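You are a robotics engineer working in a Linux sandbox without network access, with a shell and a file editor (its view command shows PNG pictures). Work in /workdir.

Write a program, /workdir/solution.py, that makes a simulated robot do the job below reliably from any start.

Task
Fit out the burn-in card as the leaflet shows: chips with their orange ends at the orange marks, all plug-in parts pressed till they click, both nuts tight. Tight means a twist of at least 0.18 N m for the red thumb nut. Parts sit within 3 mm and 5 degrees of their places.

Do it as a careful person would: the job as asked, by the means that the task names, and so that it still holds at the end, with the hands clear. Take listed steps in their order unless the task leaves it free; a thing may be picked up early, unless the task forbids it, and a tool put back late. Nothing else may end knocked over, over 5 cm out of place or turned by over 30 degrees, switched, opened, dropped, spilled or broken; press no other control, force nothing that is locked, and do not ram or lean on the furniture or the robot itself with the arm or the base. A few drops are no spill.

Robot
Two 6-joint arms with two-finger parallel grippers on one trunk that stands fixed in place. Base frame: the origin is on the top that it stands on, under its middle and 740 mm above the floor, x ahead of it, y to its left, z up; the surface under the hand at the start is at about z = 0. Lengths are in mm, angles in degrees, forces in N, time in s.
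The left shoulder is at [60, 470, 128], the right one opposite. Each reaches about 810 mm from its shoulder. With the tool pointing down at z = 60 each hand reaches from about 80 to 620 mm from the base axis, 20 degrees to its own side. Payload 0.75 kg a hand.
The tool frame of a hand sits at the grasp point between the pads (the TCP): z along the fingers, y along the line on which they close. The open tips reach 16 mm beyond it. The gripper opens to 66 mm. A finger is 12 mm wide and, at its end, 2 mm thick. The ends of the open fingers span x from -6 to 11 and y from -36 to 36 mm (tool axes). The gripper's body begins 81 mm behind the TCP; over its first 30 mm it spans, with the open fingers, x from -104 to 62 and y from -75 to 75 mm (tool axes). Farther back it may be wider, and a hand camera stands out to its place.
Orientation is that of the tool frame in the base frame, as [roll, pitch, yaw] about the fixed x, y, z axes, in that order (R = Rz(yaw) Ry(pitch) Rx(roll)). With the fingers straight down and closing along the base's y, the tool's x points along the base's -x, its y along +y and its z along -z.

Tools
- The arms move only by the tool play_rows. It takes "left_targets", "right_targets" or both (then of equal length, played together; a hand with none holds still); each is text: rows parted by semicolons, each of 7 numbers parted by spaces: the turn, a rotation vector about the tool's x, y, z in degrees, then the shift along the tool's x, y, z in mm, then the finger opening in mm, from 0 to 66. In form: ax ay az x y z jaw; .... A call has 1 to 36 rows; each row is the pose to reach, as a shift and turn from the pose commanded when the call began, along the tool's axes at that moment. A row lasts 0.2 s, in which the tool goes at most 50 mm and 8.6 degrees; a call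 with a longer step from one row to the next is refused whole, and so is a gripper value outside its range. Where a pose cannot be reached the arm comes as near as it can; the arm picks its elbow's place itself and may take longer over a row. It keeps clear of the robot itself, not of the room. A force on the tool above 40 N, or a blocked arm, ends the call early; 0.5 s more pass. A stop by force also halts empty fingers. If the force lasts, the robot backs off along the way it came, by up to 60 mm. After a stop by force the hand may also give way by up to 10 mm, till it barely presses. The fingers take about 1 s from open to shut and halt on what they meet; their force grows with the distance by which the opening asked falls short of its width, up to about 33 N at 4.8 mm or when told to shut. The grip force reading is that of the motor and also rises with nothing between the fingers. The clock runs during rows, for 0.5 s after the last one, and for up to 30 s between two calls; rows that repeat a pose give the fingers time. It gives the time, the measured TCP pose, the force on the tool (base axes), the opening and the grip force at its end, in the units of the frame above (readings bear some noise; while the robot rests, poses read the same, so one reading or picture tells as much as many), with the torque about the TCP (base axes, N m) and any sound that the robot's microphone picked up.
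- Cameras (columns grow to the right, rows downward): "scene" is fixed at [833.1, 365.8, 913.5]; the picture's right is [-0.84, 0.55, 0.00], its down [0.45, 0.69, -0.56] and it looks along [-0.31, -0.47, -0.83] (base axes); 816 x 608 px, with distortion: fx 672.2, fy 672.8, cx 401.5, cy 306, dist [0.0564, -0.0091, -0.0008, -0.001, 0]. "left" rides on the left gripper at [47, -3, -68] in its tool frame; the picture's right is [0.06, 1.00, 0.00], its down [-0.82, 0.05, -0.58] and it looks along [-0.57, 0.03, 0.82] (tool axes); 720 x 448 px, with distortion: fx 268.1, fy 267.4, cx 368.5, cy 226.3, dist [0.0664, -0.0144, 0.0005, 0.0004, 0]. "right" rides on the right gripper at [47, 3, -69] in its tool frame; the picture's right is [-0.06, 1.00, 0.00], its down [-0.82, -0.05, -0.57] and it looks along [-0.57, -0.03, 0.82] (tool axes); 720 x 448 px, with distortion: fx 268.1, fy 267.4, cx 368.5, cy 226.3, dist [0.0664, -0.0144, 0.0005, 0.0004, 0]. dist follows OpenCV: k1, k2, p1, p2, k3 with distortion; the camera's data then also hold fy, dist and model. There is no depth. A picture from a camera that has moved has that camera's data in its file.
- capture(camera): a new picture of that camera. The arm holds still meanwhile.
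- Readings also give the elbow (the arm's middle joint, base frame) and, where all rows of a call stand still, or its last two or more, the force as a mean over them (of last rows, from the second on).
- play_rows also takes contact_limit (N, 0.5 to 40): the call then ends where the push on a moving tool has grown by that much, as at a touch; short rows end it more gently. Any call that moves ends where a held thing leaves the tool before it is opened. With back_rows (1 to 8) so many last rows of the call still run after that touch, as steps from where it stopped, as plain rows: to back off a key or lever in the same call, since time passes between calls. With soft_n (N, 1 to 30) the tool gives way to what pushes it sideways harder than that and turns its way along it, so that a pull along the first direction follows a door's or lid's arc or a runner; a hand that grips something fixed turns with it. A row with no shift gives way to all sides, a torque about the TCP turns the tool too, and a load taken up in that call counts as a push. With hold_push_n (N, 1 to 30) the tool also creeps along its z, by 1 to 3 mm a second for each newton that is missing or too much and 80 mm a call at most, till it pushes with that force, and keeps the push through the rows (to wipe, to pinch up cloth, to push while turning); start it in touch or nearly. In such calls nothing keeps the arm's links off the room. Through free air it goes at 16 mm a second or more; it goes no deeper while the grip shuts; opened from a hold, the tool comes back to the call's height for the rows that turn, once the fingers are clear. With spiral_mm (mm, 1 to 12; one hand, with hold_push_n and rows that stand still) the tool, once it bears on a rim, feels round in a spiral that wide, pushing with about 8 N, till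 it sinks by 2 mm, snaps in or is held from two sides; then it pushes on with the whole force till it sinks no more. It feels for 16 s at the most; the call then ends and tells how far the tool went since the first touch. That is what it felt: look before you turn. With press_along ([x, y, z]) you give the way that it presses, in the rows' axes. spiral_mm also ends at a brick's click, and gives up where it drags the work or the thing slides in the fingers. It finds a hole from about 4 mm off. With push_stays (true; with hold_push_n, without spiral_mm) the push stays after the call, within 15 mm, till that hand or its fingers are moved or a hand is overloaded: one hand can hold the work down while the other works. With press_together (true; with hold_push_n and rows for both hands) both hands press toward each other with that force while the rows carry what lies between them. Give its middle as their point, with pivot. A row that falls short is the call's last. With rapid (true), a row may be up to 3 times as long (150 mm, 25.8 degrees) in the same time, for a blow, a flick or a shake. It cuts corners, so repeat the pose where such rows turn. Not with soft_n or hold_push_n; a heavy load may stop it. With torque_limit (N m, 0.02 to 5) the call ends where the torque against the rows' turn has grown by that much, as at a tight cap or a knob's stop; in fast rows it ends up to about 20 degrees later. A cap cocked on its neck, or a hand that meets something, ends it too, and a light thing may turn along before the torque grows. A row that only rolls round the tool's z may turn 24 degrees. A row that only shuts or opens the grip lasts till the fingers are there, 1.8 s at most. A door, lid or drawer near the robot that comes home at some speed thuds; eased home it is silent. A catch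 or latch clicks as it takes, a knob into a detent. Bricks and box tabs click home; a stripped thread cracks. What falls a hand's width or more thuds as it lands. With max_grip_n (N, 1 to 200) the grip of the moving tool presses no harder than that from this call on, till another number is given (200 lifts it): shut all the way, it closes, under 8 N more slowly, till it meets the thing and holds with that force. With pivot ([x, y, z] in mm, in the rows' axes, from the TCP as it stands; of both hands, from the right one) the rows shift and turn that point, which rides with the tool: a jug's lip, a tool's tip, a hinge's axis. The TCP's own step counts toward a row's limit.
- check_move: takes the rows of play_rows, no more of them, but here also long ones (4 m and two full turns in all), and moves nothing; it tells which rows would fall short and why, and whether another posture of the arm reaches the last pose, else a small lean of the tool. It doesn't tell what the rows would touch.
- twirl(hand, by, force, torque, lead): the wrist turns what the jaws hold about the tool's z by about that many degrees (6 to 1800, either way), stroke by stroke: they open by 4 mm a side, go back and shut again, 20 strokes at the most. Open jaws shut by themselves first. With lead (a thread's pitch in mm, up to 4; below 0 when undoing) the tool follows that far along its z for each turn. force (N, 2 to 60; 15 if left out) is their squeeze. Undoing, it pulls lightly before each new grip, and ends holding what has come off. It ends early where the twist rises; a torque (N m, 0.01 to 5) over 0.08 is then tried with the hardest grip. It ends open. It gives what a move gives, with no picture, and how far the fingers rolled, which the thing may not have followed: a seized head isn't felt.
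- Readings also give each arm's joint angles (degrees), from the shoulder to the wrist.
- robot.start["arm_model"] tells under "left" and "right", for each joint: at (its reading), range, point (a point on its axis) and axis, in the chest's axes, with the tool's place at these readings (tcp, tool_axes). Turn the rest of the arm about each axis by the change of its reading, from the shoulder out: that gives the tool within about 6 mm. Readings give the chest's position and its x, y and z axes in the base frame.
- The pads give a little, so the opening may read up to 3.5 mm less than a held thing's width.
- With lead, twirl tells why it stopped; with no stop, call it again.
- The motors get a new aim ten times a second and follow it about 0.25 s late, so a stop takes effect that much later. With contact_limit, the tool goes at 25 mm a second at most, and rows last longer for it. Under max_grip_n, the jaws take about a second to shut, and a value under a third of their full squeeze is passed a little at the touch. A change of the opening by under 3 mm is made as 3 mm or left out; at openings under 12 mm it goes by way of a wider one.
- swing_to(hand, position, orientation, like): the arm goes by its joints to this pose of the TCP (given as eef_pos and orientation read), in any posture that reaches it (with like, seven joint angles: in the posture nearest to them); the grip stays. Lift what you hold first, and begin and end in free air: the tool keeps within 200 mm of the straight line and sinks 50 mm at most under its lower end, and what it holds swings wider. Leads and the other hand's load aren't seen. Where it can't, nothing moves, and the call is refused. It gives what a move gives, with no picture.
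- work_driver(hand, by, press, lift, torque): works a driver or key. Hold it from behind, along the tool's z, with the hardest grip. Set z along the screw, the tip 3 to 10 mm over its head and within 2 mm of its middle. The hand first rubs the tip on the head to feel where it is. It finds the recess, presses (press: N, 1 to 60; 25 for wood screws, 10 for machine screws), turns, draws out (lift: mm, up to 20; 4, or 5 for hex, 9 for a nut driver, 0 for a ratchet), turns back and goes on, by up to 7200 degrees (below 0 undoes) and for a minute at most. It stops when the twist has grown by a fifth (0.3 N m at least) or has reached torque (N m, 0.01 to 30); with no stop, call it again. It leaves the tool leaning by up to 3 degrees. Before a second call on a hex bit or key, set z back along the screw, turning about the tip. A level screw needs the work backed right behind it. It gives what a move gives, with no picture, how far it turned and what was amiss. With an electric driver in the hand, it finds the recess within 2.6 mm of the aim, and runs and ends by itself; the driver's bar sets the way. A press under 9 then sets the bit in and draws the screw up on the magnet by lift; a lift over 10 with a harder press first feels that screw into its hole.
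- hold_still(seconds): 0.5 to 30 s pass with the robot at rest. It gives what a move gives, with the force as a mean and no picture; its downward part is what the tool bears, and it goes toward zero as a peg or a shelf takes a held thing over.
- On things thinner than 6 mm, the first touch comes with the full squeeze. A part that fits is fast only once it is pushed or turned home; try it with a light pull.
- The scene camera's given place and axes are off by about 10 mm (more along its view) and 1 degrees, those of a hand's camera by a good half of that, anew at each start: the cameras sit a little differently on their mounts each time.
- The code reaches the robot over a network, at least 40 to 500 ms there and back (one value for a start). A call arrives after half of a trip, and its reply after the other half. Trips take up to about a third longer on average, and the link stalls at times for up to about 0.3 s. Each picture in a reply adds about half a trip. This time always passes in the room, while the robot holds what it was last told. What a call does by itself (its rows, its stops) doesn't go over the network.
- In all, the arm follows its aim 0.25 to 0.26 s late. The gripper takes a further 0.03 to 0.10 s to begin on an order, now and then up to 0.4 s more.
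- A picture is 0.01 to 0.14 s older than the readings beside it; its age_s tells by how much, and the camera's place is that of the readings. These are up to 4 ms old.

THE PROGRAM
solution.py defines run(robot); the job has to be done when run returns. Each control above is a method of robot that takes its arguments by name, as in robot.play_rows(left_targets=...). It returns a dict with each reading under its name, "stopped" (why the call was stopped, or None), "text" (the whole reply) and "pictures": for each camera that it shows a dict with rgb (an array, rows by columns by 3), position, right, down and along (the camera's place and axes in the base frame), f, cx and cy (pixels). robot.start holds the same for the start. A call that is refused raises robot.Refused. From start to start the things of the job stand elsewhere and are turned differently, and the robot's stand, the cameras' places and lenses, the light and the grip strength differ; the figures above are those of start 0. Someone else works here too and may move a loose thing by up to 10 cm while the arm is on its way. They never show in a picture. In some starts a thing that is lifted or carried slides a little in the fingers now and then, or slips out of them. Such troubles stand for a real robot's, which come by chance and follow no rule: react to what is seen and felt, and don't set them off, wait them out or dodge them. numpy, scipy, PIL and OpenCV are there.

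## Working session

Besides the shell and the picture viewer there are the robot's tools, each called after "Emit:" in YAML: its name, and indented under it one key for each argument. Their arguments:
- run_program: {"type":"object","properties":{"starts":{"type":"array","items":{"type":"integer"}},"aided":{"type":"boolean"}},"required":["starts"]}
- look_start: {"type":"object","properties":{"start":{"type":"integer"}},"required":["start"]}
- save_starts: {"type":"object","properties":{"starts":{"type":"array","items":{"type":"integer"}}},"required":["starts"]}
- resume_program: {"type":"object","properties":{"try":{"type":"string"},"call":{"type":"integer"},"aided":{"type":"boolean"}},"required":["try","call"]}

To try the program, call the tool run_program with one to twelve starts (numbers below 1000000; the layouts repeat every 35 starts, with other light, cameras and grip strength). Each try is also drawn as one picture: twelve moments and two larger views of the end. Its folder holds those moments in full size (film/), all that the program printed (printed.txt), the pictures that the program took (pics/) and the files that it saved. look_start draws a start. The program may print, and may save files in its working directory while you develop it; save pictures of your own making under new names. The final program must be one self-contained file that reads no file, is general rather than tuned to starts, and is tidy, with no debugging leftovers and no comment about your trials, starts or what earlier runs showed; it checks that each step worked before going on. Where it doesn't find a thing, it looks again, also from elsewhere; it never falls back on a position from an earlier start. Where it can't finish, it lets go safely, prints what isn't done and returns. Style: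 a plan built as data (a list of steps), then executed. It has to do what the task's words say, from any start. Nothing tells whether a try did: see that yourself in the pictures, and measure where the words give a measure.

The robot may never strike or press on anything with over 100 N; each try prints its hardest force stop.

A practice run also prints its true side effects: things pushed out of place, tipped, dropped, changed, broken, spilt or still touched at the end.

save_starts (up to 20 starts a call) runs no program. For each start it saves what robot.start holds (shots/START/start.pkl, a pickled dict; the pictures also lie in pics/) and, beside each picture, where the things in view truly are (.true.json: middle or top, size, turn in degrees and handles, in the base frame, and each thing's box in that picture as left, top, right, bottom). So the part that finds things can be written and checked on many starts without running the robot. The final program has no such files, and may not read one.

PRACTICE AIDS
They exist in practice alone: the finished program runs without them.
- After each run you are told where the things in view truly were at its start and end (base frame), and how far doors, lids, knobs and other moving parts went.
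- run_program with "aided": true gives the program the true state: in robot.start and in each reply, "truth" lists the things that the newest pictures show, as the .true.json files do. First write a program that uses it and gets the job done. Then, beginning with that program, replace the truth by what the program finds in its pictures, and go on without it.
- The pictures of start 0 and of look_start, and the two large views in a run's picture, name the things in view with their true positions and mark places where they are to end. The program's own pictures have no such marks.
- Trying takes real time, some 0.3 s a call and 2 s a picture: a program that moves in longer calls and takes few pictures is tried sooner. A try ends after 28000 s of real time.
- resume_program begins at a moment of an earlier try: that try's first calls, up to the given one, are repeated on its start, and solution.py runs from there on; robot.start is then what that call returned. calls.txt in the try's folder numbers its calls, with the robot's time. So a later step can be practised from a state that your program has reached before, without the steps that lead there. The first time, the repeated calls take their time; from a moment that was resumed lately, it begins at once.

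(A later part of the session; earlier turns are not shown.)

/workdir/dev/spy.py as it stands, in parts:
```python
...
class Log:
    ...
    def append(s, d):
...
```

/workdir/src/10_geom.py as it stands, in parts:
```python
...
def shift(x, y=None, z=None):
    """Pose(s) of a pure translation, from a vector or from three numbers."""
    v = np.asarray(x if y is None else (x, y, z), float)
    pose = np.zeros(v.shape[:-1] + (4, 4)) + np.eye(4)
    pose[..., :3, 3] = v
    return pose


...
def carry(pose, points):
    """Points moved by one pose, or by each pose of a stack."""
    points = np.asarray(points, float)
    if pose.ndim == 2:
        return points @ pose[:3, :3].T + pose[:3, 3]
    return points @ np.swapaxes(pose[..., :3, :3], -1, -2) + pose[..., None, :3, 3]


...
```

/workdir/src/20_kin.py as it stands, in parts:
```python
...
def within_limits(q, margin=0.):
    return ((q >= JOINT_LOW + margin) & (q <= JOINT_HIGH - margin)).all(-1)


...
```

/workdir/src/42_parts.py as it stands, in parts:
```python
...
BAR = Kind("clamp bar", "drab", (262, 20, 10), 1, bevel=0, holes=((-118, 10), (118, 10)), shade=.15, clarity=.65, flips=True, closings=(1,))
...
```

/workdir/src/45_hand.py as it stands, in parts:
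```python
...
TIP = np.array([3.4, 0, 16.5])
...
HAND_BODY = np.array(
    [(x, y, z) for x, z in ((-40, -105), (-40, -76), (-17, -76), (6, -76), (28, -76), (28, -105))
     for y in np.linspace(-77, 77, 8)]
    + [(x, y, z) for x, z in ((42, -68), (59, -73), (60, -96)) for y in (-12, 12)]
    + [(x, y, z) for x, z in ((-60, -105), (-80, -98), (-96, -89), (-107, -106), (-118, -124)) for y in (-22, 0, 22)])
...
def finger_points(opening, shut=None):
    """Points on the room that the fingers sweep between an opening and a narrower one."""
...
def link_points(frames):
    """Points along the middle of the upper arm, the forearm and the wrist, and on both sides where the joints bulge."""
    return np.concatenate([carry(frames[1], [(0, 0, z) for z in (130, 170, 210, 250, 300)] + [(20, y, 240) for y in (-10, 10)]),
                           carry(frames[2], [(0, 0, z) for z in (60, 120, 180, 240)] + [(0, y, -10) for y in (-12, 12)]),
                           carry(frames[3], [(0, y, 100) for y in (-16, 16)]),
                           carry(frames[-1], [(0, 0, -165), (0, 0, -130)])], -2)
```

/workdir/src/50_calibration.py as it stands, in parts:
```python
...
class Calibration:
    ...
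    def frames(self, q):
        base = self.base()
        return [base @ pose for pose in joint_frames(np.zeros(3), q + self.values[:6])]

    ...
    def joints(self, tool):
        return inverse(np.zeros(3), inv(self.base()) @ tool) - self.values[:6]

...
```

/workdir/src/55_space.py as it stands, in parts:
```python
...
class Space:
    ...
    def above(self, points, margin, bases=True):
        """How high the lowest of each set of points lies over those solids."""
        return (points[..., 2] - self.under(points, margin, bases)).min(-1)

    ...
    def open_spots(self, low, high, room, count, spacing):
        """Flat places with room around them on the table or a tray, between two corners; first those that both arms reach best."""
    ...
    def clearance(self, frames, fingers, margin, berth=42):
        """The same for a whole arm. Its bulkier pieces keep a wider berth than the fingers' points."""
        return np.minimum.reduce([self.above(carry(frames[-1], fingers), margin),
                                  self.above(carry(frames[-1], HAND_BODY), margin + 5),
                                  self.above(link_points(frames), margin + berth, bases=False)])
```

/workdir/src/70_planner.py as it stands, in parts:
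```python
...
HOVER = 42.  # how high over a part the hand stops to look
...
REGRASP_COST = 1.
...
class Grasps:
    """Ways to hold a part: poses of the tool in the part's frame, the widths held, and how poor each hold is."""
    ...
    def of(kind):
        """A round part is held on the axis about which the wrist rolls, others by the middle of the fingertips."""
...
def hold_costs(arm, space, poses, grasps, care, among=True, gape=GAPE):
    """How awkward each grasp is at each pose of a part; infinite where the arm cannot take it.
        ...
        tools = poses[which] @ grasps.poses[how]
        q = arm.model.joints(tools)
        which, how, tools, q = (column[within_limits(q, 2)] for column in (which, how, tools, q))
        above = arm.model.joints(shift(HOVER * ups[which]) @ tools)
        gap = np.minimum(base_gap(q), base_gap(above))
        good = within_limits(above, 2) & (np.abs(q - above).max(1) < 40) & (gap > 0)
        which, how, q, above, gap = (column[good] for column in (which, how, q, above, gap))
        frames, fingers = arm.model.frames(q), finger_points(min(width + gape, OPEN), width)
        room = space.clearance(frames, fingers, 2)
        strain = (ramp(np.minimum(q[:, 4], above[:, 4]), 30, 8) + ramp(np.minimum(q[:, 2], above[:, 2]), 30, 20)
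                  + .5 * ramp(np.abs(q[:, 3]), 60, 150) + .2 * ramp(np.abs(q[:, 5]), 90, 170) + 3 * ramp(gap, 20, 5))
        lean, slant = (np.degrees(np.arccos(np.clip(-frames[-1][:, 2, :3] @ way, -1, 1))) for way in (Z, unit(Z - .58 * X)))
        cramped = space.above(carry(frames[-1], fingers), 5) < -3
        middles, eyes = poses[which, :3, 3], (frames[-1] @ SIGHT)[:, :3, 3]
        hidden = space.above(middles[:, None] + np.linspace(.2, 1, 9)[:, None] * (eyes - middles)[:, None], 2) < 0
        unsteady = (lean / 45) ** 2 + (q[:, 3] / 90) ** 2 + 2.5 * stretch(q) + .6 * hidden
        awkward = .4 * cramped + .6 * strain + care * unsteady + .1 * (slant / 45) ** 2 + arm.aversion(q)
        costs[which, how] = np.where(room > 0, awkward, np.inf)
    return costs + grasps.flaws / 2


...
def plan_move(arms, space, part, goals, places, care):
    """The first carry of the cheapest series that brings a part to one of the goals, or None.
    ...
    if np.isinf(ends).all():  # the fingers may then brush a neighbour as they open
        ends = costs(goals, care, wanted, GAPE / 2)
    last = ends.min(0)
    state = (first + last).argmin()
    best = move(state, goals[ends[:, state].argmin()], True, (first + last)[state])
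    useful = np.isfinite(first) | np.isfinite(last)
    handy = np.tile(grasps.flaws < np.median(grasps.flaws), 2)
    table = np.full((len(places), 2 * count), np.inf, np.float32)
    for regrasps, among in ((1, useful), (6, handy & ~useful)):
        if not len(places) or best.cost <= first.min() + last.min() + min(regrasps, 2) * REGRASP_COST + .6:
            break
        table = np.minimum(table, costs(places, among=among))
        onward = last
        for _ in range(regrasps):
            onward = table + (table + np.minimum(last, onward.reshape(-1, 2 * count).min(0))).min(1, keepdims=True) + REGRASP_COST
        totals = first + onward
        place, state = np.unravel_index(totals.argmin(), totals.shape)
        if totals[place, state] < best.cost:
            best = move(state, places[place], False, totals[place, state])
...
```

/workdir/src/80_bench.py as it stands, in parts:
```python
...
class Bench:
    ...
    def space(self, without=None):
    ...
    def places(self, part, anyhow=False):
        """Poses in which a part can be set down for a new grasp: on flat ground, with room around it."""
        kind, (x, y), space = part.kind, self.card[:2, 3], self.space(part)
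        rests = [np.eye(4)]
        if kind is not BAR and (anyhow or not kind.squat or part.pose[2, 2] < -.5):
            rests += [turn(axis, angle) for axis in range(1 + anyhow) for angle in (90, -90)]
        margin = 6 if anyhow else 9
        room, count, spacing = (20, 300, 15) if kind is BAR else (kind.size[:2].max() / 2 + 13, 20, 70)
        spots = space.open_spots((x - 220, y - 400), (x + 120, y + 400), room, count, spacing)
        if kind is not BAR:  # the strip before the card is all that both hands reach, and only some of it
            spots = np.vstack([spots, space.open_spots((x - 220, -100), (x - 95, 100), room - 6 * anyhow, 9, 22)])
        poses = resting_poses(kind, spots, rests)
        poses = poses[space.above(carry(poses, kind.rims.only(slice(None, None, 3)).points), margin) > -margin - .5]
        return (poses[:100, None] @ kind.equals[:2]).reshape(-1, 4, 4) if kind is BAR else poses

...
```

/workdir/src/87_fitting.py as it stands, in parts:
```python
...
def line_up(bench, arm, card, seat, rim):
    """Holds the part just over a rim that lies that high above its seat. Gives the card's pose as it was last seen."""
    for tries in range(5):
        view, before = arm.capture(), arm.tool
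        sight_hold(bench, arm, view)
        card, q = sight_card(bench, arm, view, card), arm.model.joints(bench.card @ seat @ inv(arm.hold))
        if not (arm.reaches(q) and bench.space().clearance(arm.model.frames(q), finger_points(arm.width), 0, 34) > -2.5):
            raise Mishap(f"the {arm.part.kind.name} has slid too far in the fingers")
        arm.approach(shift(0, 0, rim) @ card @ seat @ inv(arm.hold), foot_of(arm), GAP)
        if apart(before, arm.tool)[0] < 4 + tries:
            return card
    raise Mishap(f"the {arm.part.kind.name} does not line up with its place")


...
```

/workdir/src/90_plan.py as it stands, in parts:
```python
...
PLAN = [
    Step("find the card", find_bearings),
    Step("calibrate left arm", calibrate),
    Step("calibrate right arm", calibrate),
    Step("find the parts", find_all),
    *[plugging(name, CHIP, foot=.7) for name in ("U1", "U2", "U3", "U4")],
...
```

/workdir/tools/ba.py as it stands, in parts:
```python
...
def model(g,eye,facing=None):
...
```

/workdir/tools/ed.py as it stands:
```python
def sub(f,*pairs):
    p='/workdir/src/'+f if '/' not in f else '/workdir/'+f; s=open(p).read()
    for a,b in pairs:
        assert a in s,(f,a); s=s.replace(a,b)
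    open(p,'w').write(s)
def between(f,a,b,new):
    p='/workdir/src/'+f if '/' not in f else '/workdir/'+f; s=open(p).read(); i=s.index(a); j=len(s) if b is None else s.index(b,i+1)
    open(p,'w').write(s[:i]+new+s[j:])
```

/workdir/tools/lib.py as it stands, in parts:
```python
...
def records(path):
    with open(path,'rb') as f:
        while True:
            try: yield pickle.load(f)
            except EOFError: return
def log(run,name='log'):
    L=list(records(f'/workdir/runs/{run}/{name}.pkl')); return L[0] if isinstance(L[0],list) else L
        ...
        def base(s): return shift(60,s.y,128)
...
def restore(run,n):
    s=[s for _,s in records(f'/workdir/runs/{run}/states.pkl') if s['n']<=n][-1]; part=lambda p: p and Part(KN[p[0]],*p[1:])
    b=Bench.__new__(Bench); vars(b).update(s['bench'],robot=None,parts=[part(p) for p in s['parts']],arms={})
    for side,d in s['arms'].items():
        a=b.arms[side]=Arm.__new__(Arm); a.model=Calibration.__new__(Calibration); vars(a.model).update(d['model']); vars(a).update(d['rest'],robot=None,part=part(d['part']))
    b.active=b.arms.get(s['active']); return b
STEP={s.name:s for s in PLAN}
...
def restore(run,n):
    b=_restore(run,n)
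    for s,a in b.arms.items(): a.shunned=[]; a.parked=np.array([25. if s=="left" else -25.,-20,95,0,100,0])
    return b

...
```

View /workdir/runs/033_start186/film.png

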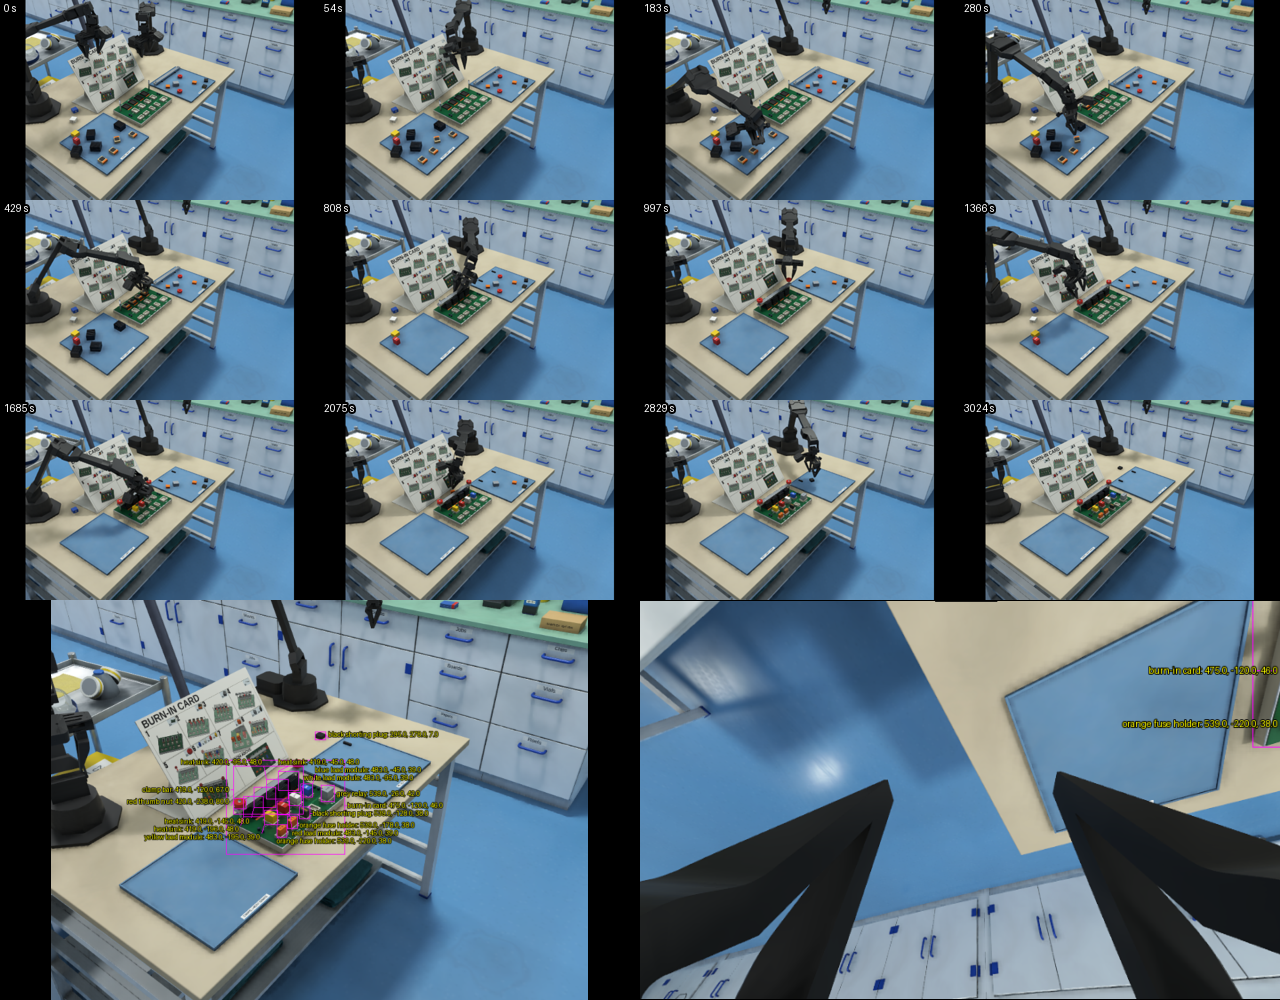

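```bash
cd /workdir/tools; cat ../src/90_plan.py; cat > a_.py <<'EOF'
from lib import *
run='033_start186'; L=log(run)
b=restore(run,1756); m=[d for d in L if d['tag']=='move'][-1]
part=[p for p in b.parts if not p.site][0]; part.pose=m['pose']; print(b.card[:3,3], [(p.site,p.pose[:3,3]) for p in b.parts if p.site in('J1','K1','R4','R3')])
sp=b.space(part); G=Grasps.of(part.kind); goals=b.card@STEP['J2'].seat@part.kind.equals
for s,a in b.arms.items():
    for gape in (10,5,2,0):
        c=hold_costs(a,sp,goals,G,1.,gape=gape); k=np.isfinite(c).any(0); print(s,gape,k.sum(),np.unique(G.widths[k]),c.min())
    c=hold_costs(a,sp,part.pose@part.kind.equals,G,1.); print(s,'start',np.isfinite(c).sum())
for anyhow in (False,True):
    P=b.places(part,anyhow); cl,cr=(hold_costs(a,sp,P,G,.25) for a in b.arms.values())
    both=np.isfinite(cl).any(1)&np.isfinite(cr).any(1); print(anyhow,len(P),both.sum(),np.unique(P[both,:2,3],axis=0).tolist())
EOF
python a_.py
```

```text
# ---------------------------------------------------------------- the plan

TRIES = 8  # for each step


@dataclass(eq=False)
class Step:
    """One line of the plan."""
    name: str
    action: callable
    kind: Kind = None
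    seat: np.ndarray = None  # the pose of the fitted part in the card's frame
    rim: float = 0.  # how high over its seat the part meets what keeps it in place
    drop: float = 0.  # how high over its seat it is sure to have passed that, and may be let go
    after: str = None  # the step whose work this one builds on

    def __str__(self):
        return f"{self.kind.name} at {self.name}" if self.kind else self.name


def seat_of(kind, place, foot, yaw=0):
    return shift(*place[:2], BOARD_Z + foot - kind.foot) @ turn(2, yaw)


def plugging(name, kind, foot=1.4, yaw=0):
    return Step(name, plug_in, kind, seat_of(kind, SOCKETS[name], foot, yaw), SOCKETS[name][4] - foot)


def laying(name, kind, place, foot, rim, drop, yaw=0, after=None):
    """The heights of the part's foot and of the rim count from the board."""
    return Step(name, lay_on, kind, seat_of(kind, place, foot, yaw), rim - foot, drop, after)


def find_bearings(bench, _):
    bench.clear_view()
    bench.take_bearings()


def calibrate(bench, step):
    bench.calibrate(step.name.split()[1])


def find_all(bench, _):
    recognise(bench, survey(bench))
    search(bench)


TALL_PLUG_INS = [
    plugging("R1", YELLOW_LOAD),
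    plugging("R2", RED_LOAD),
    plugging("R3", WHITE_LOAD),
    plugging("R4", BLUE_LOAD),
    plugging("F1", FUSE, yaw=90),
    plugging("F2", FUSE, yaw=90),
    plugging("K1", RELAY, yaw=90),
    plugging("J1", PLUG),
    plugging("J2", PLUG),
]
PLAN = [
    Step("find the card", find_bearings),
    Step("calibrate left arm", calibrate),
    Step("calibrate right arm", calibrate),
    Step("find the parts", find_all),
    *[plugging(name, CHIP, foot=.7) for name in ("U1", "U2", "U3", "U4")],
    *[laying(f"the top of {name}", SINK, SOCKETS[name], 10.4, 15.5, drop=1) for name in ("U1", "U2", "U3", "U4")],
    Step("check the heat sinks", check_sinks),
    laying("the studs", BAR, np.mean(list(STUDS.values()), 0), 38.4, STUD_TOP - BOARD_Z, drop=11, yaw=90, after="check the heat sinks"),
    *[laying(name, NUT, place, 55.4, STUD_TOP - BOARD_Z, drop=2.5) for name, place in STUDS.items()],
    *[Step(f"run the nut at {name} down", run_down, after=name) for name in ("S1", "S2")],
    *[Step(f"{verb} the nut at {name}", tighten, seat=seat_of(NUT, STUDS[name], 48.4), after=name)
      for verb in ("tighten", "retighten") for name in ("S2", "S1")],
    *[step for fitting in TALL_PLUG_INS for step in (fitting, Step(f"check {fitting.name}", set_upright, after=fitting.name))],
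    *[Step(f"recheck {fitting.name}", set_upright, after=fitting.name) for fitting in TALL_PLUG_INS],
]


def free_hands(bench):
    """Gets the hands empty and into free air."""
    arm = max(bench.arms.values(), key=lambda arm: (bool(arm.part), arm is bench.active))
    if arm.part:
        arm.relax()
        arm.grip(0)
        if arm.width < arm.held_width - 5:
            bench.lost.append((arm.tool @ arm.hold)[:3, 3])
            arm.part = None
    elif 10 < arm.width < OPEN - 5 and arm.jaw < arm.width - 3:
        arm.grip(arm.width + GAPE)
    if carry(arm.tool, TIP)[2] < STUD_TOP + 20:
        arm.rise(HOVER, 8)
    if bench.card_lost:
        bench.find_card_again()
    if arm.part:
        put_aside(bench, bench.use(arm.side))


def recover(bench):
    """Makes ready for another try."""
    if "find the card" in bench.done:
        free_hands(bench)
    if "find the parts" in bench.done:
        search(bench)


def withdraw(bench):
    """Sets down whatever is held, and parks both hands."""
    for _ in range(TRIES * ("find the card" in bench.done)):
            free_hands(bench)
            bench.use(None)
            return


def run(robot):
    bench, mishaps, troubled = Bench(robot), collections.Counter(), False
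    while (undone := [step for step in PLAN if step.name not in bench.done]) and mishaps[undone[0]] < TRIES:
        step = undone[0]
        try:
            if troubled:
                recover(bench)
            troubled = False
            step.action(bench, step)
            bench.note_done(step.name)
        except Exception as mishap:  # whatever it is, the hands have to be freed
            print(f"{step}: {mishap}")
            bench.note_mishap()
            mishaps[step], troubled = mishaps[step] + 1, True
    withdraw(bench)
    print("Not done: " + "; ".join(map(str, undone)) if undone else "The card is fitted out.")
[ 483.85 -125.04    0.  ] [('R3', array([ 491.87, -100.05,   39.  ])), ('R4', array([491.9 , -50.05,  39.  ])), ('K1', array([547.92, -31.09,  42.  ])), ('J1', array([ 547.85, -133.09,   38.  ]))]
left 10 0 [] inf
left 5 0 [] inf
left 2 0 [] inf
left 0 0 [] inf
left start 472
right 10 54 [24.] 0.9718513826098865
right 5 54 [24.] 0.9718513826098865
right 2 54 [24.] 0.9718513826098865
right 0 54 [24.] 0.9718513826098865
right start 0
False 1044 44 [[354.0, -44.0], [354.0, -40.0], [355.0, -66.0], [356.0, -88.0]]
True 1740 70 [[354.0, -44.0], [354.0, -40.0], [355.0, -66.0], [356.0, -88.0]]
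```

```bash
cd /workdir/tools; cat > a_.py <<'EOF'
from lib import *
run='033_start186'; L=log(run)
b=restore(run,1756); m=[d for d in L if d['tag']=='move'][-1]
part=[p for p in b.parts if not p.site][0]; part.pose=m['pose']
sp=b.space(part); G=Grasps.of(part.kind); goals=b.card@STEP['J2'].seat@part.kind.equals
P=b.places(part,False); cl,cr=(hold_costs(a,sp,P,G,.25) for a in b.arms.values())
both=np.isfinite(cl).any(1)&np.isfinite(cr).any(1); med=np.median(G.flaws); print(med,len(G.flaws))
for k in np.nonzero(both)[0]:
    l,r=np.isfinite(cl[k]),np.isfinite(cr[k])
    print(P[k,:3,3],P[k,:3,2],'L',l.sum(),(l&(G.flaws<med)).sum(),np.unique(G.widths[l]),'R',r.sum(),(r&(G.flaws<med)).sum(),np.unique(G.widths[r]),G.flaws[r].min().round(2))
EOF
python a_.py
```

```text
0.785279693308983 1682
[354. -40.  13.] [0. 0. 1.] L 19 18 [13. 24.] R 9 9 [24.] 0.02
[354.   -40.     6.33] [ 0.5  -0.87  0.  ] L 9 9 [26.] R 2 2 [24.] 0.77
[354.   -40.     6.33] [-0.5   0.87  0.  ] L 9 7 [26.] R 3 3 [24.] 0.77
[354. -40.  13.] [0. 0. 1.] L 18 18 [13. 24.] R 20 12 [13.] 0.03
[354.   -40.     6.33] [0.87 0.5  0.  ] L 12 12 [24.] R 1 1 [26.] 0.71
[354.   -40.     6.33] [-0.87 -0.5   0.  ] L 12 12 [24.] R 1 0 [26.] 0.79
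[354. -40.  13.] [0. 0. 1.] L 19 18 [13. 24.] R 9 9 [24.] 0.02
[354.   -40.     6.33] [-0.5   0.87  0.  ] L 9 9 [26.] R 3 3 [24.] 0.77
[354.   -40.     6.33] [ 0.5  -0.87  0.  ] L 9 7 [26.] R 2 2 [24.] 0.77
[354. -40.  13.] [0. 0. 1.] L 18 18 [13. 24.] R 20 12 [13.] 0.03
[354.   -40.     6.33] [-0.87 -0.5   0.  ] L 12 12 [24.] R 1 1 [26.] 0.71
[354.   -40.     6.33] [0.87 0.5  0.  ] L 12 12 [24.] R 1 0 [26.] 0.79
[354. -44.  13.] [0. 0. 1.] L 29 25 [13. 24.] R 1 1 [24.] 0.55
[354. -44.  13.] [0. 0. 1.] L 17 15 [13. 24.] R 9 9 [24.] 0.02
[354.   -44.     6.33] [ 0.5  -0.87  0.  ] L 9 9 [26.] R 2 2 [24.] 0.77
[354.   -44.     6.33] [-0.5   0.87  0.  ] L 9 7 [26.] R 3 3 [24.] 0.77
[354. -44.  13.] [0. 0. 1.] L 29 25 [13. 24.] R 1 1 [13.] 0.52
[354. -44.  13.] [0. 0. 1.] L 15 15 [13. 24.] R 20 12 [13.] 0.03
[354.   -44.     6.33] [0.87 0.5  0.  ] L 12 12 [24.] R 1 1 [26.] 0.71
[354.   -44.     6.33] [-0.87 -0.5   0.  ] L 12 12 [24.] R 1 0 [26.] 0.79
[354. -44.  13.] [0. 0. 1.] L 29 25 [13. 24.] R 1 1 [24.] 0.55
[354. -44.  13.] [0. 0. 1.] L 17 15 [13. 24.] R 9 9 [24.] 0.02
[354.   -44.     6.33] [-0.5   0.87  0.  ] L 9 9 [26.] R 3 3 [24.] 0.77
[354.   -44.     6.33] [ 0.5  -0.87  0.  ] L 9 7 [26.] R 2 2 [24.] 0.77
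[354. -44.  13.] [0. 0. 1.] L 29 25 [13. 24.] R 1 1 [13.] 0.52
[354. -44.  13.] [0. 0. 1.] L 15 15 [13. 24.] R 20 12 [13.] 0.03
[354.   -44.     6.33] [-0.87 -0.5   0.  ] L 12 12 [24.] R 1 1 [26.] 0.71
[354.   -44.     6.33] [0.87 0.5  0.  ] L 12 12 [24.] R 1 0 [26.] 0.79
[355. -66.  13.] [0. 0. 1.] L 3 3 [24.] R 24 24 [13. 24.] 0.02
[355. -66.  13.] [0. 0. 1.] L 16 12 [13.] R 28 28 [13. 24.] 0.01
[355. -66.  13.] [0. 0. 1.] L 3 3 [13.] R 24 24 [13. 24.] 0.01
[355. -66.  13.] [0. 0. 1.] L 6 6 [24.] R 28 27 [13. 24.] 0.02
[355.   -66.     6.33] [0.5  0.87 0.  ] L 1 1 [24.] R 10 10 [24. 26.] 0.3
[355.   -66.     6.33] [-0.5  -0.87  0.  ] L 2 2 [24.] R 9 7 [26.] 0.38
[355. -66.  13.] [0. 0. 1.] L 3 3 [24.] R 24 24 [13. 24.] 0.02
[355. -66.  13.] [0. 0. 1.] L 16 12 [13.] R 28 28 [13. 24.] 0.01
[355. -66.  13.] [0. 0. 1.] L 3 3 [13.] R 24 24 [13. 24.] 0.01
[355. -66.  13.] [0. 0. 1.] L 6 6 [24.] R 28 27 [13. 24.] 0.02
[355.   -66.     6.33] [-0.5  -0.87  0.  ] L 2 2 [24.] R 9 9 [26.] 0.3
[355.   -66.     6.33] [0.5  0.87 0.  ] L 1 1 [24.] R 10 8 [24. 26.] 0.38
[356. -88.  13.] [0. 0. 1.] L 3 3 [24.] R 23 23 [13. 24.] 0.02
[356. -88.  13.] [0. 0. 1.] L 3 3 [13.] R 23 23 [13. 24.] 0.01
[356. -88.  13.] [0. 0. 1.] L 3 3 [24.] R 23 23 [13. 24.] 0.02
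[356. -88.  13.] [0. 0. 1.] L 3 3 [13.] R 23 23 [13. 24.] 0.01
```

```bash
cd /workdir/tools; cat > a_.py <<'EOF'
from lib import *
run='033_start186'; L=log(run)
b=restore(run,1756); m=[d for d in L if d['tag']=='move'][-1]
part=[p for p in b.parts if not p.site][0]; part.pose=m['pose']
sp=b.space(part); G=Grasps.of(part.kind); goals=b.card@STEP['J2'].seat@part.kind.equals
P=b.places(part,False); arms=list(b.arms.values())
mv=plan_move(arms,sp,part,goals,P,1.); print(mv and (mv.cost,mv.place[:3,3]))
e=hold_costs(arms[1],sp,goals,G,1.).min(0); k=np.nonzero(np.isfinite(e))[0]
cl,cr=(hold_costs(a,sp,P,G,.25) for a in arms)
print([(G.poses[i,:3,2].round(2).tolist(),G.poses[i,1:3,1].round().tolist(),round(G.flaws[i],2),np.isfinite(cr[:,i]).sum()) for i in k[::3]])
print(np.unique(P[np.isfinite(cr[:,k]).any(1),:2,3],axis=0).tolist())
EOF
python a_.py
```

```text
None
[([0.0, -0.71, -0.71], [0.0, 0.0], np.float64(1.2), np.int64(3)), ([0.0, -0.71, -0.71], [0.0, 0.0], np.float64(1.49), np.int64(4)), ([0.0, -0.71, -0.71], [0.0, 0.0], np.float64(1.81), np.int64(4)), ([0.0, -0.5, -0.87], [0.0, 0.0], np.float64(0.04), np.int64(0)), ([0.0, -0.5, -0.87], [0.0, 0.0], np.float64(0.24), np.int64(1)), ([0.0, -0.5, -0.87], [0.0, 0.0], np.float64(0.49), np.int64(2)), ([0.0, 0.5, -0.87], [0.0, 0.0], np.float64(2.04), np.int64(3)), ([0.0, 0.5, -0.87], [0.0, 0.0], np.float64(1.79), np.int64(3)), ([0.0, 0.5, -0.87], [0.0, 0.0], np.float64(1.57), np.int64(3)), ([0.0, 0.71, -0.71], [0.0, 0.0], np.float64(1.81), np.int64(4)), ([0.0, 0.71, -0.71], [0.0, 0.0], np.float64(1.49), np.int64(4)), ([0.0, 0.71, -0.71], [0.0, 0.0], np.float64(1.2), np.int64(3)), ([0.0, 0.5, -0.87], [0.0, 0.0], np.float64(0.49), np.int64(2)), ([0.0, 0.5, -0.87], [0.0, 0.0], np.float64(0.24), np.int64(1)), ([0.0, 0.5, -0.87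], [0.0, 0.0], np.float64(0.04), np.int64(0)), ([0.0, -0.5, -0.87], [0.0, 0.0], np.float64(1.57), np.int64(3)), ([0.0, -0.5, -0.87], [0.0, 0.0], np.float64(1.79), np.int64(3)), ([0.0, -0.5, -0.87], [0.0, 0.0], np.float64(2.04), np.int64(3))]
[[263.0, -365.0]]
```

```bash
cd /workdir/tools; cat ../src/20_kin.py | head -30; cat > a_.py <<'EOF'
from lib import *
for run,n in (('033_start186',1756),('033_start151',None)):
    L=log(run)
    if n is None: n=[s['n'] for k,s in records(f'/workdir/runs/{run}/states.pkl') if k=='shorting plug at J2'][0]
    b=restore(run,n); part=[p for p in b.parts if not p.site][0]
    sp=b.space(part); G=Grasps.of(part.kind); goal=b.card@STEP['J2'].seat; arm=b.arms['right']; print(run,goal[:3,3],arm.model.base()[:3,3],part.kind.size)
    for i,g in enumerate(G.poses):
        T=goal@g
        if abs(T[2,1])>.1 or T[2,2]>-.6 or np.abs(carry(g,TIP)-(0,0,2)).max()>.1: continue
        q=arm.model.joints(T); a=arm.model.joints(shift(0,0,HOVER)@T)
        if not np.isfinite(q).all(): continue
        fr=arm.model.frames(q); fp=finger_points(G.widths[i]+10,G.widths[i])
        print(G.widths[i],T[:3,2].round(2),q.round(),a.round(),within_limits(q,2),within_limits(a,2),'f %.1f b %.1f l %.1f'%(sp.above(carry(fr[-1],fp),2),sp.above(carry(fr[-1],HAND_BODY),7),sp.above(link_points(fr),44,False)))
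EOF
python a_.py
```

```text
# ---------------------------------------------------------------- kinematics

JOINT_AXES = (2, 1, 1, 2, 1, 2)
LINKS = shift([(0, 0, 0), (59.55, 0, 300), (0, 0, 200), (0, 0, 100), (0, 0, 0), (0, 0, 199.75)])
JOINT_LOW = np.array([-100, -40, 19, -150, 8, -170.])
JOINT_HIGH = np.array([100, 68, 160, 150, 122, 170.])


def joint_frames(shoulder, q):
    """The frame of each joint after its turn, and last that of the tool."""
    pose, frames = shift(shoulder), []
    for k, axis in enumerate(JOINT_AXES):
        frames.append(pose @ turn(axis, q[..., k]))
        pose = frames[-1] @ LINKS[k]
    return frames + [pose]


def forward(shoulder, q):
    return joint_frames(shoulder, q)[-1]


def inverse(shoulder, tool):
    """Joint angles (elbow up, wrist unflipped) for tool pose(s); NaN where out of reach."""
    wrist = (tool @ inv(LINKS[5]))[..., :3, 3] - shoulder
    upper, fore = np.linalg.norm(LINKS[1, :3, 3]), LINKS[2, 2, 3] + LINKS[3, 2, 3]
    crook = np.arctan2(LINKS[1, 0, 3], LINKS[1, 2, 3])
    span = np.linalg.norm(wrist, axis=-1)
    with np.errstate(invalid="ignore"):
        lift = np.arccos((upper ** 2 + span ** 2 - fore ** 2) / (2 * upper * span))
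033_start186 [547.88 -91.09  38.  ] [  71.92 -472.02  129.68] [24. 13. 26.]
24.0 [ 0.    0.26 -0.97] [ 34.  53.  40.  14.  77. 125.] [ 34.  53.  32.  14.  85. 127.] True True f 4.5 b 58.3 l -13.4
24.0 [ 0.    0.5  -0.87] [ 29.  45.  58.  31.  62. 112.] [ 29.  43.  54.  29.  68. 115.] True True f 3.4 b 23.9 l 70.4
24.0 [ 0.    0.71 -0.71] [25. 43. 69. 52. 55. 93.] [25. 40. 67. 49. 59. 98.] True True f -1.1 b -13.5 l 46.4
24.0 [ 0.    0.71 -0.71] [ 26.  43.  68.  51.  55. -86.] [ 26.  40.  65.  48.  59. -81.] True True f 2.3 b 9.7 l 51.2
24.0 [ 0.    0.5  -0.87] [ 30.  46.  57.  30.  63. -67.] [ 30.  44.  52.  29.  68. -64.] True True f 3.4 b 35.4 l 52.7
24.0 [ 0.    0.26 -0.97] [ 34.  54.  37.  14.  79. -54.] [ 34.  55.  27.  14.  88. -52.] True True f 4.5 b 57.8 l -27.3
13.0 [ 0.71 -0.   -0.71] [ 49.  38.  78. -50.  42.  84.] [ 49.  35.  76. -45.  46.  78.] True True f 2.3 b -13.9 l -5.8
13.0 [ 0.5  -0.   -0.87] [ 46.  41.  65. -25.  53.  60.] [ 46.  39.  61. -23.  59.  57.] True True f 3.3 b 21.4 l -16.1
13.0 [ 0.26 -0.   -0.97] [42. 51. 44. -9. 73. 46.] [42. 51. 36. -9. 81. 45.] True True f 4.5 b 51.8 l -46.1
13.0 [ 0.26 -0.   -0.97] [  42.   49.   47.   -9.   71. -133.] [  42.   48.   40.   -9.   79. -134.] True True f 4.5 b 34.8 l -40.7
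13.0 [ 0.5  -0.   -0.87] [  46.   41.   67.  -25.   52. -119.] [  46.   38.   63.  -23.   58. -122.] True True f 3.3 b 13.3 l -14.0
13.0 [ 0.71 -0.   -0.71] [ 50.  38.  80. -51.  42. -94.] [  50.   34.   77.  -46.   45. -101.] True True f -0.6 b -24.0 l -5.5
033_start151 [519.71 -78.99  38.  ] [  52.49 -476.68  128.81] [24. 13. 26.]
24.0 [-0.01  0.26 -0.97] [ 34.  54.  37.  14.  79. 125.] [ 34.  56.  26.  14.  88. 127.] True True f 4.5 b 58.3 l -20.4
24.0 [-0.02  0.5  -0.87] [ 30.  46.  56.  30.  63. 112.] [ 30.  44.  52.  29.  69. 115.] True True f 3.3 b 23.9 l 70.4
24.0 [-0.03  0.71 -0.71] [25. 44. 67. 51. 56. 93.] [25. 41. 65. 49. 60. 98.] True True f -2.1 b -13.5 l 46.4
24.0 [-0.03  0.71 -0.71] [ 26.  44.  66.  51.  56. -86.] [ 26.  41.  64.  48.  60. -80.] True True f 2.3 b 9.7 l 51.2
24.0 [-0.02  0.5  -0.87] [ 30.  47.  55.  30.  64. -67.] [ 30.  45.  50.  29.  70. -64.] True True f 3.4 b 35.4 l 39.5
24.0 [-0.01  0.26 -0.97] [ 35.  56.  33.  14.  81. -54.] [ 35.  59.  19.  14.  92. -52.] True False f 4.5 b 57.8 l -26.6
13.0 [ 0.71  0.03 -0.71] [ 49.  38.  77. -49.  42.  83.] [ 49.  35.  75. -45.  46.  77.] True True f 2.3 b -12.3 l -8.1
13.0 [ 0.5   0.02 -0.87] [ 46.  42.  64. -24.  54.  59.] [ 46.  40.  59. -22.  59.  56.] True True f 3.4 b 20.6 l -19.2
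13.0 [ 0.26  0.01 -0.97] [42. 52. 41. -9. 74. 45.] [42. 52. 32. -8. 83. 44.] True True f 4.5 b 51.8 l -51.7
13.0 [ 0.26  0.01 -0.97] [  42.   50.   45.   -9.   73. -134.] [  42.   50.   37.   -9.   80. -135.] True True f 4.5 b 36.4 l -45.7
13.0 [ 0.5   0.02 -0.87] [  46.   41.   66.  -25.   53. -120.] [  46.   39.   62.  -23.   58. -123.] True True f 3.3 b 12.6 l -17.0
13.0 [ 0.71  0.03 -0.71] [ 50.  38.  79. -50.  42. -96.] [  50.   35.   76.  -46.   45. -102.] True True f -0.6 b -24.8 l -7.7
```

```bash
cd /workdir/tools; cat > e_.py <<'EOF'
from ed import *
sub('80_bench.py',
('''        margin = 6 if anyhow else 9
        room, count, spacing = (20, 300, 15) if kind is BAR else (kind.size[:2].max() / 2 + 13, 20, 70)
        spots = space.open_spots((x - 220, y - 400), (x + 120, y + 400), room, count, spacing)
        if kind is not BAR:  # the strip before the card is all that both hands reach, and only some of it
            spots = np.vstack([spots, space.open_spots((x - 220, -100), (x - 95, 100), room - 6 * anyhow, 9, 22)])
''','''        margin, room = 6 if anyhow else 9, kind.size[:2].max() / 2 + 13
        if kind is BAR:
            spots = space.open_spots((x - 220, y - 400), (x + 120, y + 400), 20, 300, 15)
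        else:  # on each hand's side, and in the strip before the card, which is all that both hands reach
            spots = np.vstack([space.open_spots((x - 220, y - 400), (x + 120, y), room, 12, 70),
                               space.open_spots((x - 220, y), (x + 120, y + 400), room, 12, 70),
                               space.open_spots((x - 220, -100), (x - 95, 100), room - 6 * anyhow, 9, 22)])
'''))
sub('70_planner.py',
('''    for regrasps, among in ((1, useful), (6, handy & ~useful)):
        if not len(places) or best.cost <= first.min() + last.min() + min(regrasps, 2) * REGRASP_COST + .6:
''','''    for regrasps, among, detour in ((1, useful, 1.6), (6, handy & ~useful, 2.6), (6, ~handy & ~useful, 99)):
        if not len(places) or best.cost <= first.min() + last.min() + detour * REGRASP_COST:
'''))
EOF
python e_.py; cat > a_.py <<'EOF'
from lib import *
run='033_start186'; L=log(run)
b=restore(run,1756); m=[d for d in L if d['tag']=='move'][-1]
part=[p for p in b.parts if not p.site][0]; part.pose=m['pose']
for k in range(6):
    t=time.time(); mv=plan_move(list(b.arms.values()),b.space(part),part,b.card@STEP['J2'].seat@part.kind.equals,b.places(part),1.); print(mv and (mv.arm.side,mv.width,mv.cost,mv.place[:3,3],mv.final),time.time()-t)
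    if not mv or mv.final: break
    part.pose=mv.place
EOF
python a_.py &
cat > ends.py <<'EOF'
from lib import *
for r in sorted(glob.glob('/workdir/runs/03[123]*')):
    run=r.split('/')[-1]; S=[(k,s['n']) for k,s in records(r+'/states.pkl')]; out=[]
    for st in PLAN:
        if st.kind is None: continue
        ns=[n for k,n in S if k==str(st)]
        if not ns: continue
        b=restore(run,ns[0]); sp=b.space(); G=Grasps.of(st.kind); goals=b.card@st.seat@st.kind.equals
        c=np.array([hold_costs(a,sp,goals,G,1.).min(0) for a in b.arms.values()]); k=np.isfinite(c).sum()
        if k<(30 if st.kind is not BAR else 5) or c.min()>1.3: out.append('%s:%d/%.1f'%(st.name[-5:].replace('of ','t'),k,c.min()))
    print(run,int(run.split('start')[1])%35,*out,flush=True)
EOF
python ends.py; wait
```

```text
031_start107 2 U1:19/0.3 U4:25/0.4 K1:52/1.8
031_start111 6 U1:19/0.3 U4:11/0.6 K1:140/1.9
031_start113 8 U1:19/0.3 U4:25/0.4
031_start120 15 U1:19/0.3 U4:13/0.4
031_start121 16 U1:19/0.4 U3:28/0.6 U4:13/0.9 K1:168/1.6 J2:100/1.6
031_start123 18 U1:19/0.4 U3:26/0.6 U4:13/0.8 K1:140/1.7 J2:54/2.0
031_start125 20 U1:19/0.3 U4:7/0.5
031_start126 21 U1:19/0.3 U4:16/0.6
031_start130 25 U1:19/0.4 U4:25/0.4
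031_start133 28 U1:19/0.4 U3:24/0.6 U4:12/0.8 K1:124/1.8 J2:54/1.9
('left', np.float64(26.0), np.float32(6.8412566), array([354.  , -40.  ,   6.33]), False) 6.47541618347168
('right', np.float64(24.0), np.float32(5.257617), array([ 400.  , -412.  ,   14.33]), False) 5.405791282653809
('right', np.float64(24.0), np.float32(3.2138855), array([547.88, -91.09,  38.  ]), True) 2.547701597213745
031_start134 29 U1:19/0.3 U4:13/0.4
031_start135 30 U1:19/0.3 U3:24/0.4 U4:7/0.5
032_start129 24 U1:19/0.3 U2:24/0.4 U3:12/0.5 U4:4/2.0 R4:20/1.7 K1:80/2.4
032_start132 27 U1:19/0.3 U4:10/0.6 K1:130/2.0
032_start136 31 U1:19/0.3 U4:13/0.4
032_start138 33 U1:19/0.3 U3:29/0.4 U4:11/0.6 K1:130/1.9
032_start139 34 U1:19/0.3 U4:19/0.4
032_start141 1 U1:12/0.3 U2:12/0.5 U3:5/1.6 U4:8/0.8 K1:160/1.5 J2:40/2.3
032_start142 2 U1:19/0.3 U4:25/0.4
032_start150 10 U1:19/0.4 U4:25/0.4
032_start151 11 U1:19/0.3 U3:12/0.5 U4:7/0.9
032_start154 14 U1:13/0.4 U2:18/0.5 U3:7/0.6 U4:7/0.9 K1:130/1.7 J2:18/2.5
032_start161 21 U1:19/0.3 U4:17/0.6 K1:110/2.0
032_start170 30 U1:19/0.3 U3:24/0.4 U4:7/0.5
033_start136 31 U1:19/0.3 U4:13/0.4
033_start151 11 U1:19/0.3 U3:12/0.5 U4:7/0.9 K1:102/2.0
033_start170 30 U1:19/0.3 U3:24/0.4 U4:7/0.5
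033_start175 0 U1:19/0.3 U4:14/0.4
033_start178 3 U1:19/0.3 U4:13/0.4
033_start180 5 U1:19/0.3 U4:13/0.4
033_start182 7 U1:19/0.3 U4:19/0.6 K1:178/1.6
033_start186 11 U1:19/0.3 U3:14/0.5 U4:8/0.8 K1:108/1.9
033_start187 12 U1:19/0.3 U4:25/0.4
033_start194 19 U1:19/0.4 U4:25/0.4
033_start197 22 U1:19/0.3 U4:19/0.6
033_start205 30 U1:19/0.3 U3:24/0.4 U4:7/0.5 K1:36/1.7
```

```bash
cd /workdir/tools; cat > e_.py <<'EOF'
from ed import *
sub('55_space.py',
('''        """The same for a whole arm. Its bulkier pieces keep a wider berth than the fingers' points."""
''','''        """How high a whole arm stays over the solids. Its bulkier pieces keep a wider berth than the fingers' points."""
'''))
sub('70_planner.py',
('''        room = space.clearance(frames, fingers, 2)
''','''        room, grazing = space.clearance(frames, fingers, 2, 36), space.above(link_points(frames), 44, bases=False) <= 0
'''),
('''awkward = .4 * cramped + .6 * strain''','''awkward = 6 * grazing + .4 * cramped + .6 * strain'''))
sub('87_fitting.py',('finger_points(arm.width), 0, 34) > -2.5','finger_points(arm.width), 0, 32) > -2.5'))
EOF
python e_.py; cd ..; cat build.sh; grep -n "LOG" src/*.py | cut -c1-110
```

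```text
#!/bin/bash
cd /workdir
cat src/[0-9]*.py > solution.py
if [ -n "$1" ]; then cat dev/spy.py >> solution.py; for f in "$@"; do cat dev/$f.py >> solution.py; done; fi
python -m py_compile solution.py && wc -l solution.py
python tools/lint.py
src/82_looking.py:48:    LOG.append(dict(tag="refit", kind=kind.name, was=part.pose, pose=pose, score=float(sc
src/82_looking.py:82:        LOG.append(dict(tag="label", kind=kind.name, sharpness=sharpness.copy(), contrast
src/82_looking.py:122:                LOG.append(dict(tag="cand", kind=kind.name, point=point, score=score, po
src/82_looking.py:141:            LOG.append(dict(tag="note", what="found", kind=part.kind.name, at=part.pose[
src/82_looking.py:194:    LOG.append(dict(tag="measure", kind=part.kind.name, was=part.pose, pose=fit.pose, hi
src/85_handling.py:33:    LOG.append(dict(tag="note", what="pick", error=offset(tool @ shift(TIP), arm.tool @ 
src/85_handling.py:93:    LOG.append(dict(tag="hold", kind=kind.name, was=arm.grasped, hold=inv(tool) @ held.p
src/85_handling.py:110:    LOG.append(dict(tag="cardfit", pose=fit.pose, hits=fit.hits, seen=fit.seen))
src/85_handling.py:151:    LOG.append(dict(tag="down", error=offset(tool, arm.tool), left=left))
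src/85_handling.py:183:        LOG.append(dict(tag="note", what="pry", skew=move.skew, cost=move.cost))
src/85_handling.py:214:            LOG.append(dict(tag="move", kind=kind.name, pose=part.pose, move=move and (
src/87_fitting.py:42:        LOG.append(dict(tag="line", hop=(along, across), error=offset(tool @ shift(foot),
src/87_fitting.py:45:        LOG.append(dict(tag="touch", below=rim - touch, error=offset(tool @ shift(foot), 
src/87_fitting.py:53:        LOG.append(dict(tag="touch", below=rim - arm.height(foot) + floor, corner=rim - p
src/87_fitting.py:69:            LOG.append(dict(tag="press", force=force, strayed=strayed, read=arm.force, cl
src/87_fitting.py:89:    LOG.append(dict(tag="off", error=None if seen is None else offset(card @ seat, seen))
src/87_fitting.py:140:        LOG.append(dict(tag="note", what="tamp", over=left, lean=np.degrees(np.arccos(-t
src/87_fitting.py:171:        LOG.append(dict(tag="note", what="pressed", left=left, clicked=arm.clicked))
src/87_fitting.py:211:        LOG.append(dict(tag="note", what="stance", off=offset(part.seat, fit.pose), hits
src/87_fitting.py:228:    LOG.append(dict(tag="note", what="straighten", side=arm.side, width=width, squaring=
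src/87_fitting.py:253:        LOG.append(dict(tag="note", what="laid", left=proud(arm, place), error=offset(pl
src/88_nuts.py:32:    LOG.append(dict(tag="note", what="stance", side=arm.side, q=q, lean=np.degrees(np.arccos
src/88_nuts.py:42:    LOG.append(dict(tag="note", what="axle", error=error))
src/88_nuts.py:89:            LOG.append(dict(tag="note", what="stroke", width=arm.width, turned=nut.turned))
src/88_nuts.py:105:        LOG.append(dict(tag="note", what="twists", twists=np.round(twists, 2).tolist(), err
```

```bash
cd /workdir; cat src/00_head.py src/88_nuts.py; sed -n 200,260p src/82_looking.py
```

```text
"""Fits out the burn-in card: chips, heat sinks, clamp bar, thumb nuts and plug-in parts.

The card's known shape calibrates the arms and the cameras. Parts are found by colour and
measured by fitting boxes to their edges. A planner chooses hands and grasps, and turns or
passes on a part by way of the table where one grasp will not do.

Lengths are in mm, angles in degrees, and poses are 4 x 4 matrices in the base frame.
"""
import collections
import contextlib
import copy
import functools
import itertools
from dataclasses import dataclass, field

import cv2
import numpy as np
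from scipy.optimize import least_squares
from scipy.spatial.transform import Rotation



# ---------------------------------------------------------------- turning the nuts

ROLL = np.eye(6)[5]
STROKE = (-160., 160.)  # of the wrist's roll
FREE_TURN = 1900.  # brings a nut to just over the bar; with both there, the bar stays level as they are tightened
TWISTS = (.5,) * 3 + (.38,) * 7  # N m at the wrist, its friction included, for each stroke: a weak grip slips below the higher
AXLE = TIP * Z  # the point between the fingertips that the roll leaves in place
AXLE_HEIGHT = 79.5  # there the pads cover a nut all its way down, and clear the bar


def stand_over(bench, nut):
    """Sets open fingers around a nut on its stud, as upright as an arm can, with the wrist's roll on the stud's axis."""
    lean, azimuth = (v.ravel() for v in np.meshgrid(np.arange(0, 17, 2), np.arange(0, 360, 20)))
    stances = shift(.3 * (lean[:, None] - 10).clip(0) * Z) @ turn(2, azimuth) @ turn(1, 180 + lean) @ shift(-AXLE)
    stud, space, options = (*STUDS[nut.site], AXLE_HEIGHT), bench.space(nut), []
    for arm in bench.arms.values():
        q = arm.model.joints(shift(carry(bench.card, stud)) @ stances) * (1 - ROLL)
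        for k in np.nonzero(within_limits(q, 4))[0]:
            options.append((lean[k] + 20 * stretch(q[k]) + 8 * ramp(q[k, 4], 30, 8) + 4 * arm.aversion(q[k] + STROKE[0] * ROLL), arm, q[k]))
    for _, arm, q in sorted(options, key=lambda option: option[0]):
        frames = arm.model.frames(q + np.arange(0, 360, 30)[:, None] * ROLL)
        if (space.clearance(frames, finger_points(NUT.size[0] + GAPE)[:1], 0) > 0).all():
            break
    else:
        raise Mishap("no hand can stand over the nut")
    arm, q = bench.use(arm.side), q + STROKE[0] * ROLL
    stance = shift(-carry(bench.card, stud)) @ arm.model.tool(q)
    arm.travel(q - 6 * SHOULDER, bench.space(), OPEN)
    tool = shift(carry(sight_card(bench, arm, arm.capture(), bench.card), stud)) @ stance
    LOG.append(dict(tag="note", what="stance", side=arm.side, q=q, lean=np.degrees(np.arccos(np.clip(-tool[2, 2], -1, 1)))))
    arm.approach(tool, AXLE, 22, NUT.size[0] + GAPE)
    if descend(arm, tool, Z, 18, AXLE) > 4:
        raise Mishap("the fingers met something beside the nut")
    return arm, tool


def astray(arm, tool):
    """Whether the fingertips are too far from where a stance has them."""
    error = carry(arm.tool, AXLE) - carry(tool, AXLE)
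    LOG.append(dict(tag="note", what="axle", error=error))
    return np.linalg.norm(error[:2]) > 2 or not -2.5 < error[2] < 1.5


def clasp(bench, arm, tool, nut, squeeze):
    """Winds the open hand back for a stroke, clear of the bar, and shuts it on the nut."""
    height = carry(tool, AXLE)[2]
    if arm.height(AXLE) < height - 2.5:
        arm.hang(height, AXLE)
    wind(arm, STROKE[0])
    for tries in range(6):
        if not astray(arm, tool):
            break
        arm.hang(height, AXLE)
        if tries or astray(arm, tool):
            arm.trim(tool, AXLE, .6, 0.)
    else:
        raise Mishap("the hand does not keep its place at the nut")
    arm.grip(0, squeeze)
    if abs(arm.width - NUT.size[0]) > 5:
        if arm.width < NUT.size[0] / 2 and not nut.turned:
            bench.forget(nut)
        unhand(arm)
        raise Mishap("the fingers did not close on the nut as they should")


def wind(arm, angle):
    """Rolls the wrist's aim to an angle, the other joints slack lest they sag. Gives the twist that is left, in N m."""
    arm.play([np.where(ROLL, roll, arm.slack()) for roll in (arm.aim, angle)], rest=1)
    return np.radians(arm.aim - arm.q - arm.lag(arm.q, True))[5] * arm.STIFFNESS[5]


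def unhand(arm):
    arm.play([np.where(ROLL, arm.q, arm.aim)])
    arm.grip(NUT.size[0] + GAPE - 2)


def run_down(bench, step):
    """Turns a nut down its stud, with a grip so light that it slips off if the nut meets the bar early."""
    nut = bench.fitted(step.after)
    while nut.turned < FREE_TURN:
        arm, tool = stand_over(bench, nut)
        while nut.turned < FREE_TURN and arm.aim_known:
            clasp(bench, arm, tool, nut, 4)
            with contextlib.suppress(Mishap):
                wind(arm, min(STROKE[1], STROKE[0] + FREE_TURN - nut.turned + 20))
            nut.turned += max(arm.q[5] - STROKE[0], 120) if arm.width > NUT.size[0] - 5 else FREE_TURN
            LOG.append(dict(tag="note", what="stroke", width=arm.width, turned=nut.turned))
            unhand(arm)
        arm.rise(HOVER, 8)


def tighten(bench, step):
    """Turns a nut on in short steps, with the hardest grip, till it takes the full twist; and sees that it is down."""
    nut = bench.fitted(step.after)
    arm, tool = stand_over(bench, nut)
    for tight in TWISTS:
        clasp(bench, arm, tool, nut, 200)
        twists = [0.]
        while (holding := arm.width > NUT.size[0] - 5) and twists[-1] < tight and arm.aim[5] < STROKE[1]:
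            onward = np.clip(45 * (.48 - twists[-1]), 4, 20) if len(twists) > 1 else 8
            twists.append(wind(arm, min(arm.aim[5] + onward, STROKE[1])))
        clear_of_bar = arm.height(AXLE) > carry(tool, AXLE)[2] - 4
        LOG.append(dict(tag="note", what="twists", twists=np.round(twists, 2).tolist(), error=carry(arm.tool, AXLE) - carry(tool, AXLE)))
        unhand(arm)
        if twists[-1] >= tight and holding and clear_of_bar:
            break
    else:
        raise Mishap("the nut does not get tight")
    arm.rise(HOVER, 8)
    nut.pose = bench.card @ step.seat
    off = sight_seat(bench, arm, arm.capture(), nut, step.seat)
    if off is not None and off[2] > 3:
        raise Mishap("the nut binds before it is down")

def check_neighbours(bench, view, part):
    """Makes sure that the other loose parts which a picture should show well are still there."""
    for other in [other for other in bench.parts if other is not part and not other.site and other.kind is not BAR]:
        clear, middle = bench.unobstructed(view, other), other.pose[:3, 3]
        if match(clear, other.kind, other.pose[None])[1][0] > .8 and np.linalg.norm(middle - view.eye) < 230:
            if measure(bench, other, view, (3, 3, 2, 1, 1, 4)) is None:
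                other.oriented = False
                if locate([clear], other.kind, middle, bench.space(other), bench.seats(other.kind))[0] < PLAUSIBLE:
                    bench.forget(other)
    if bench.lost:
        raise Mishap("a part is not where it was")
```

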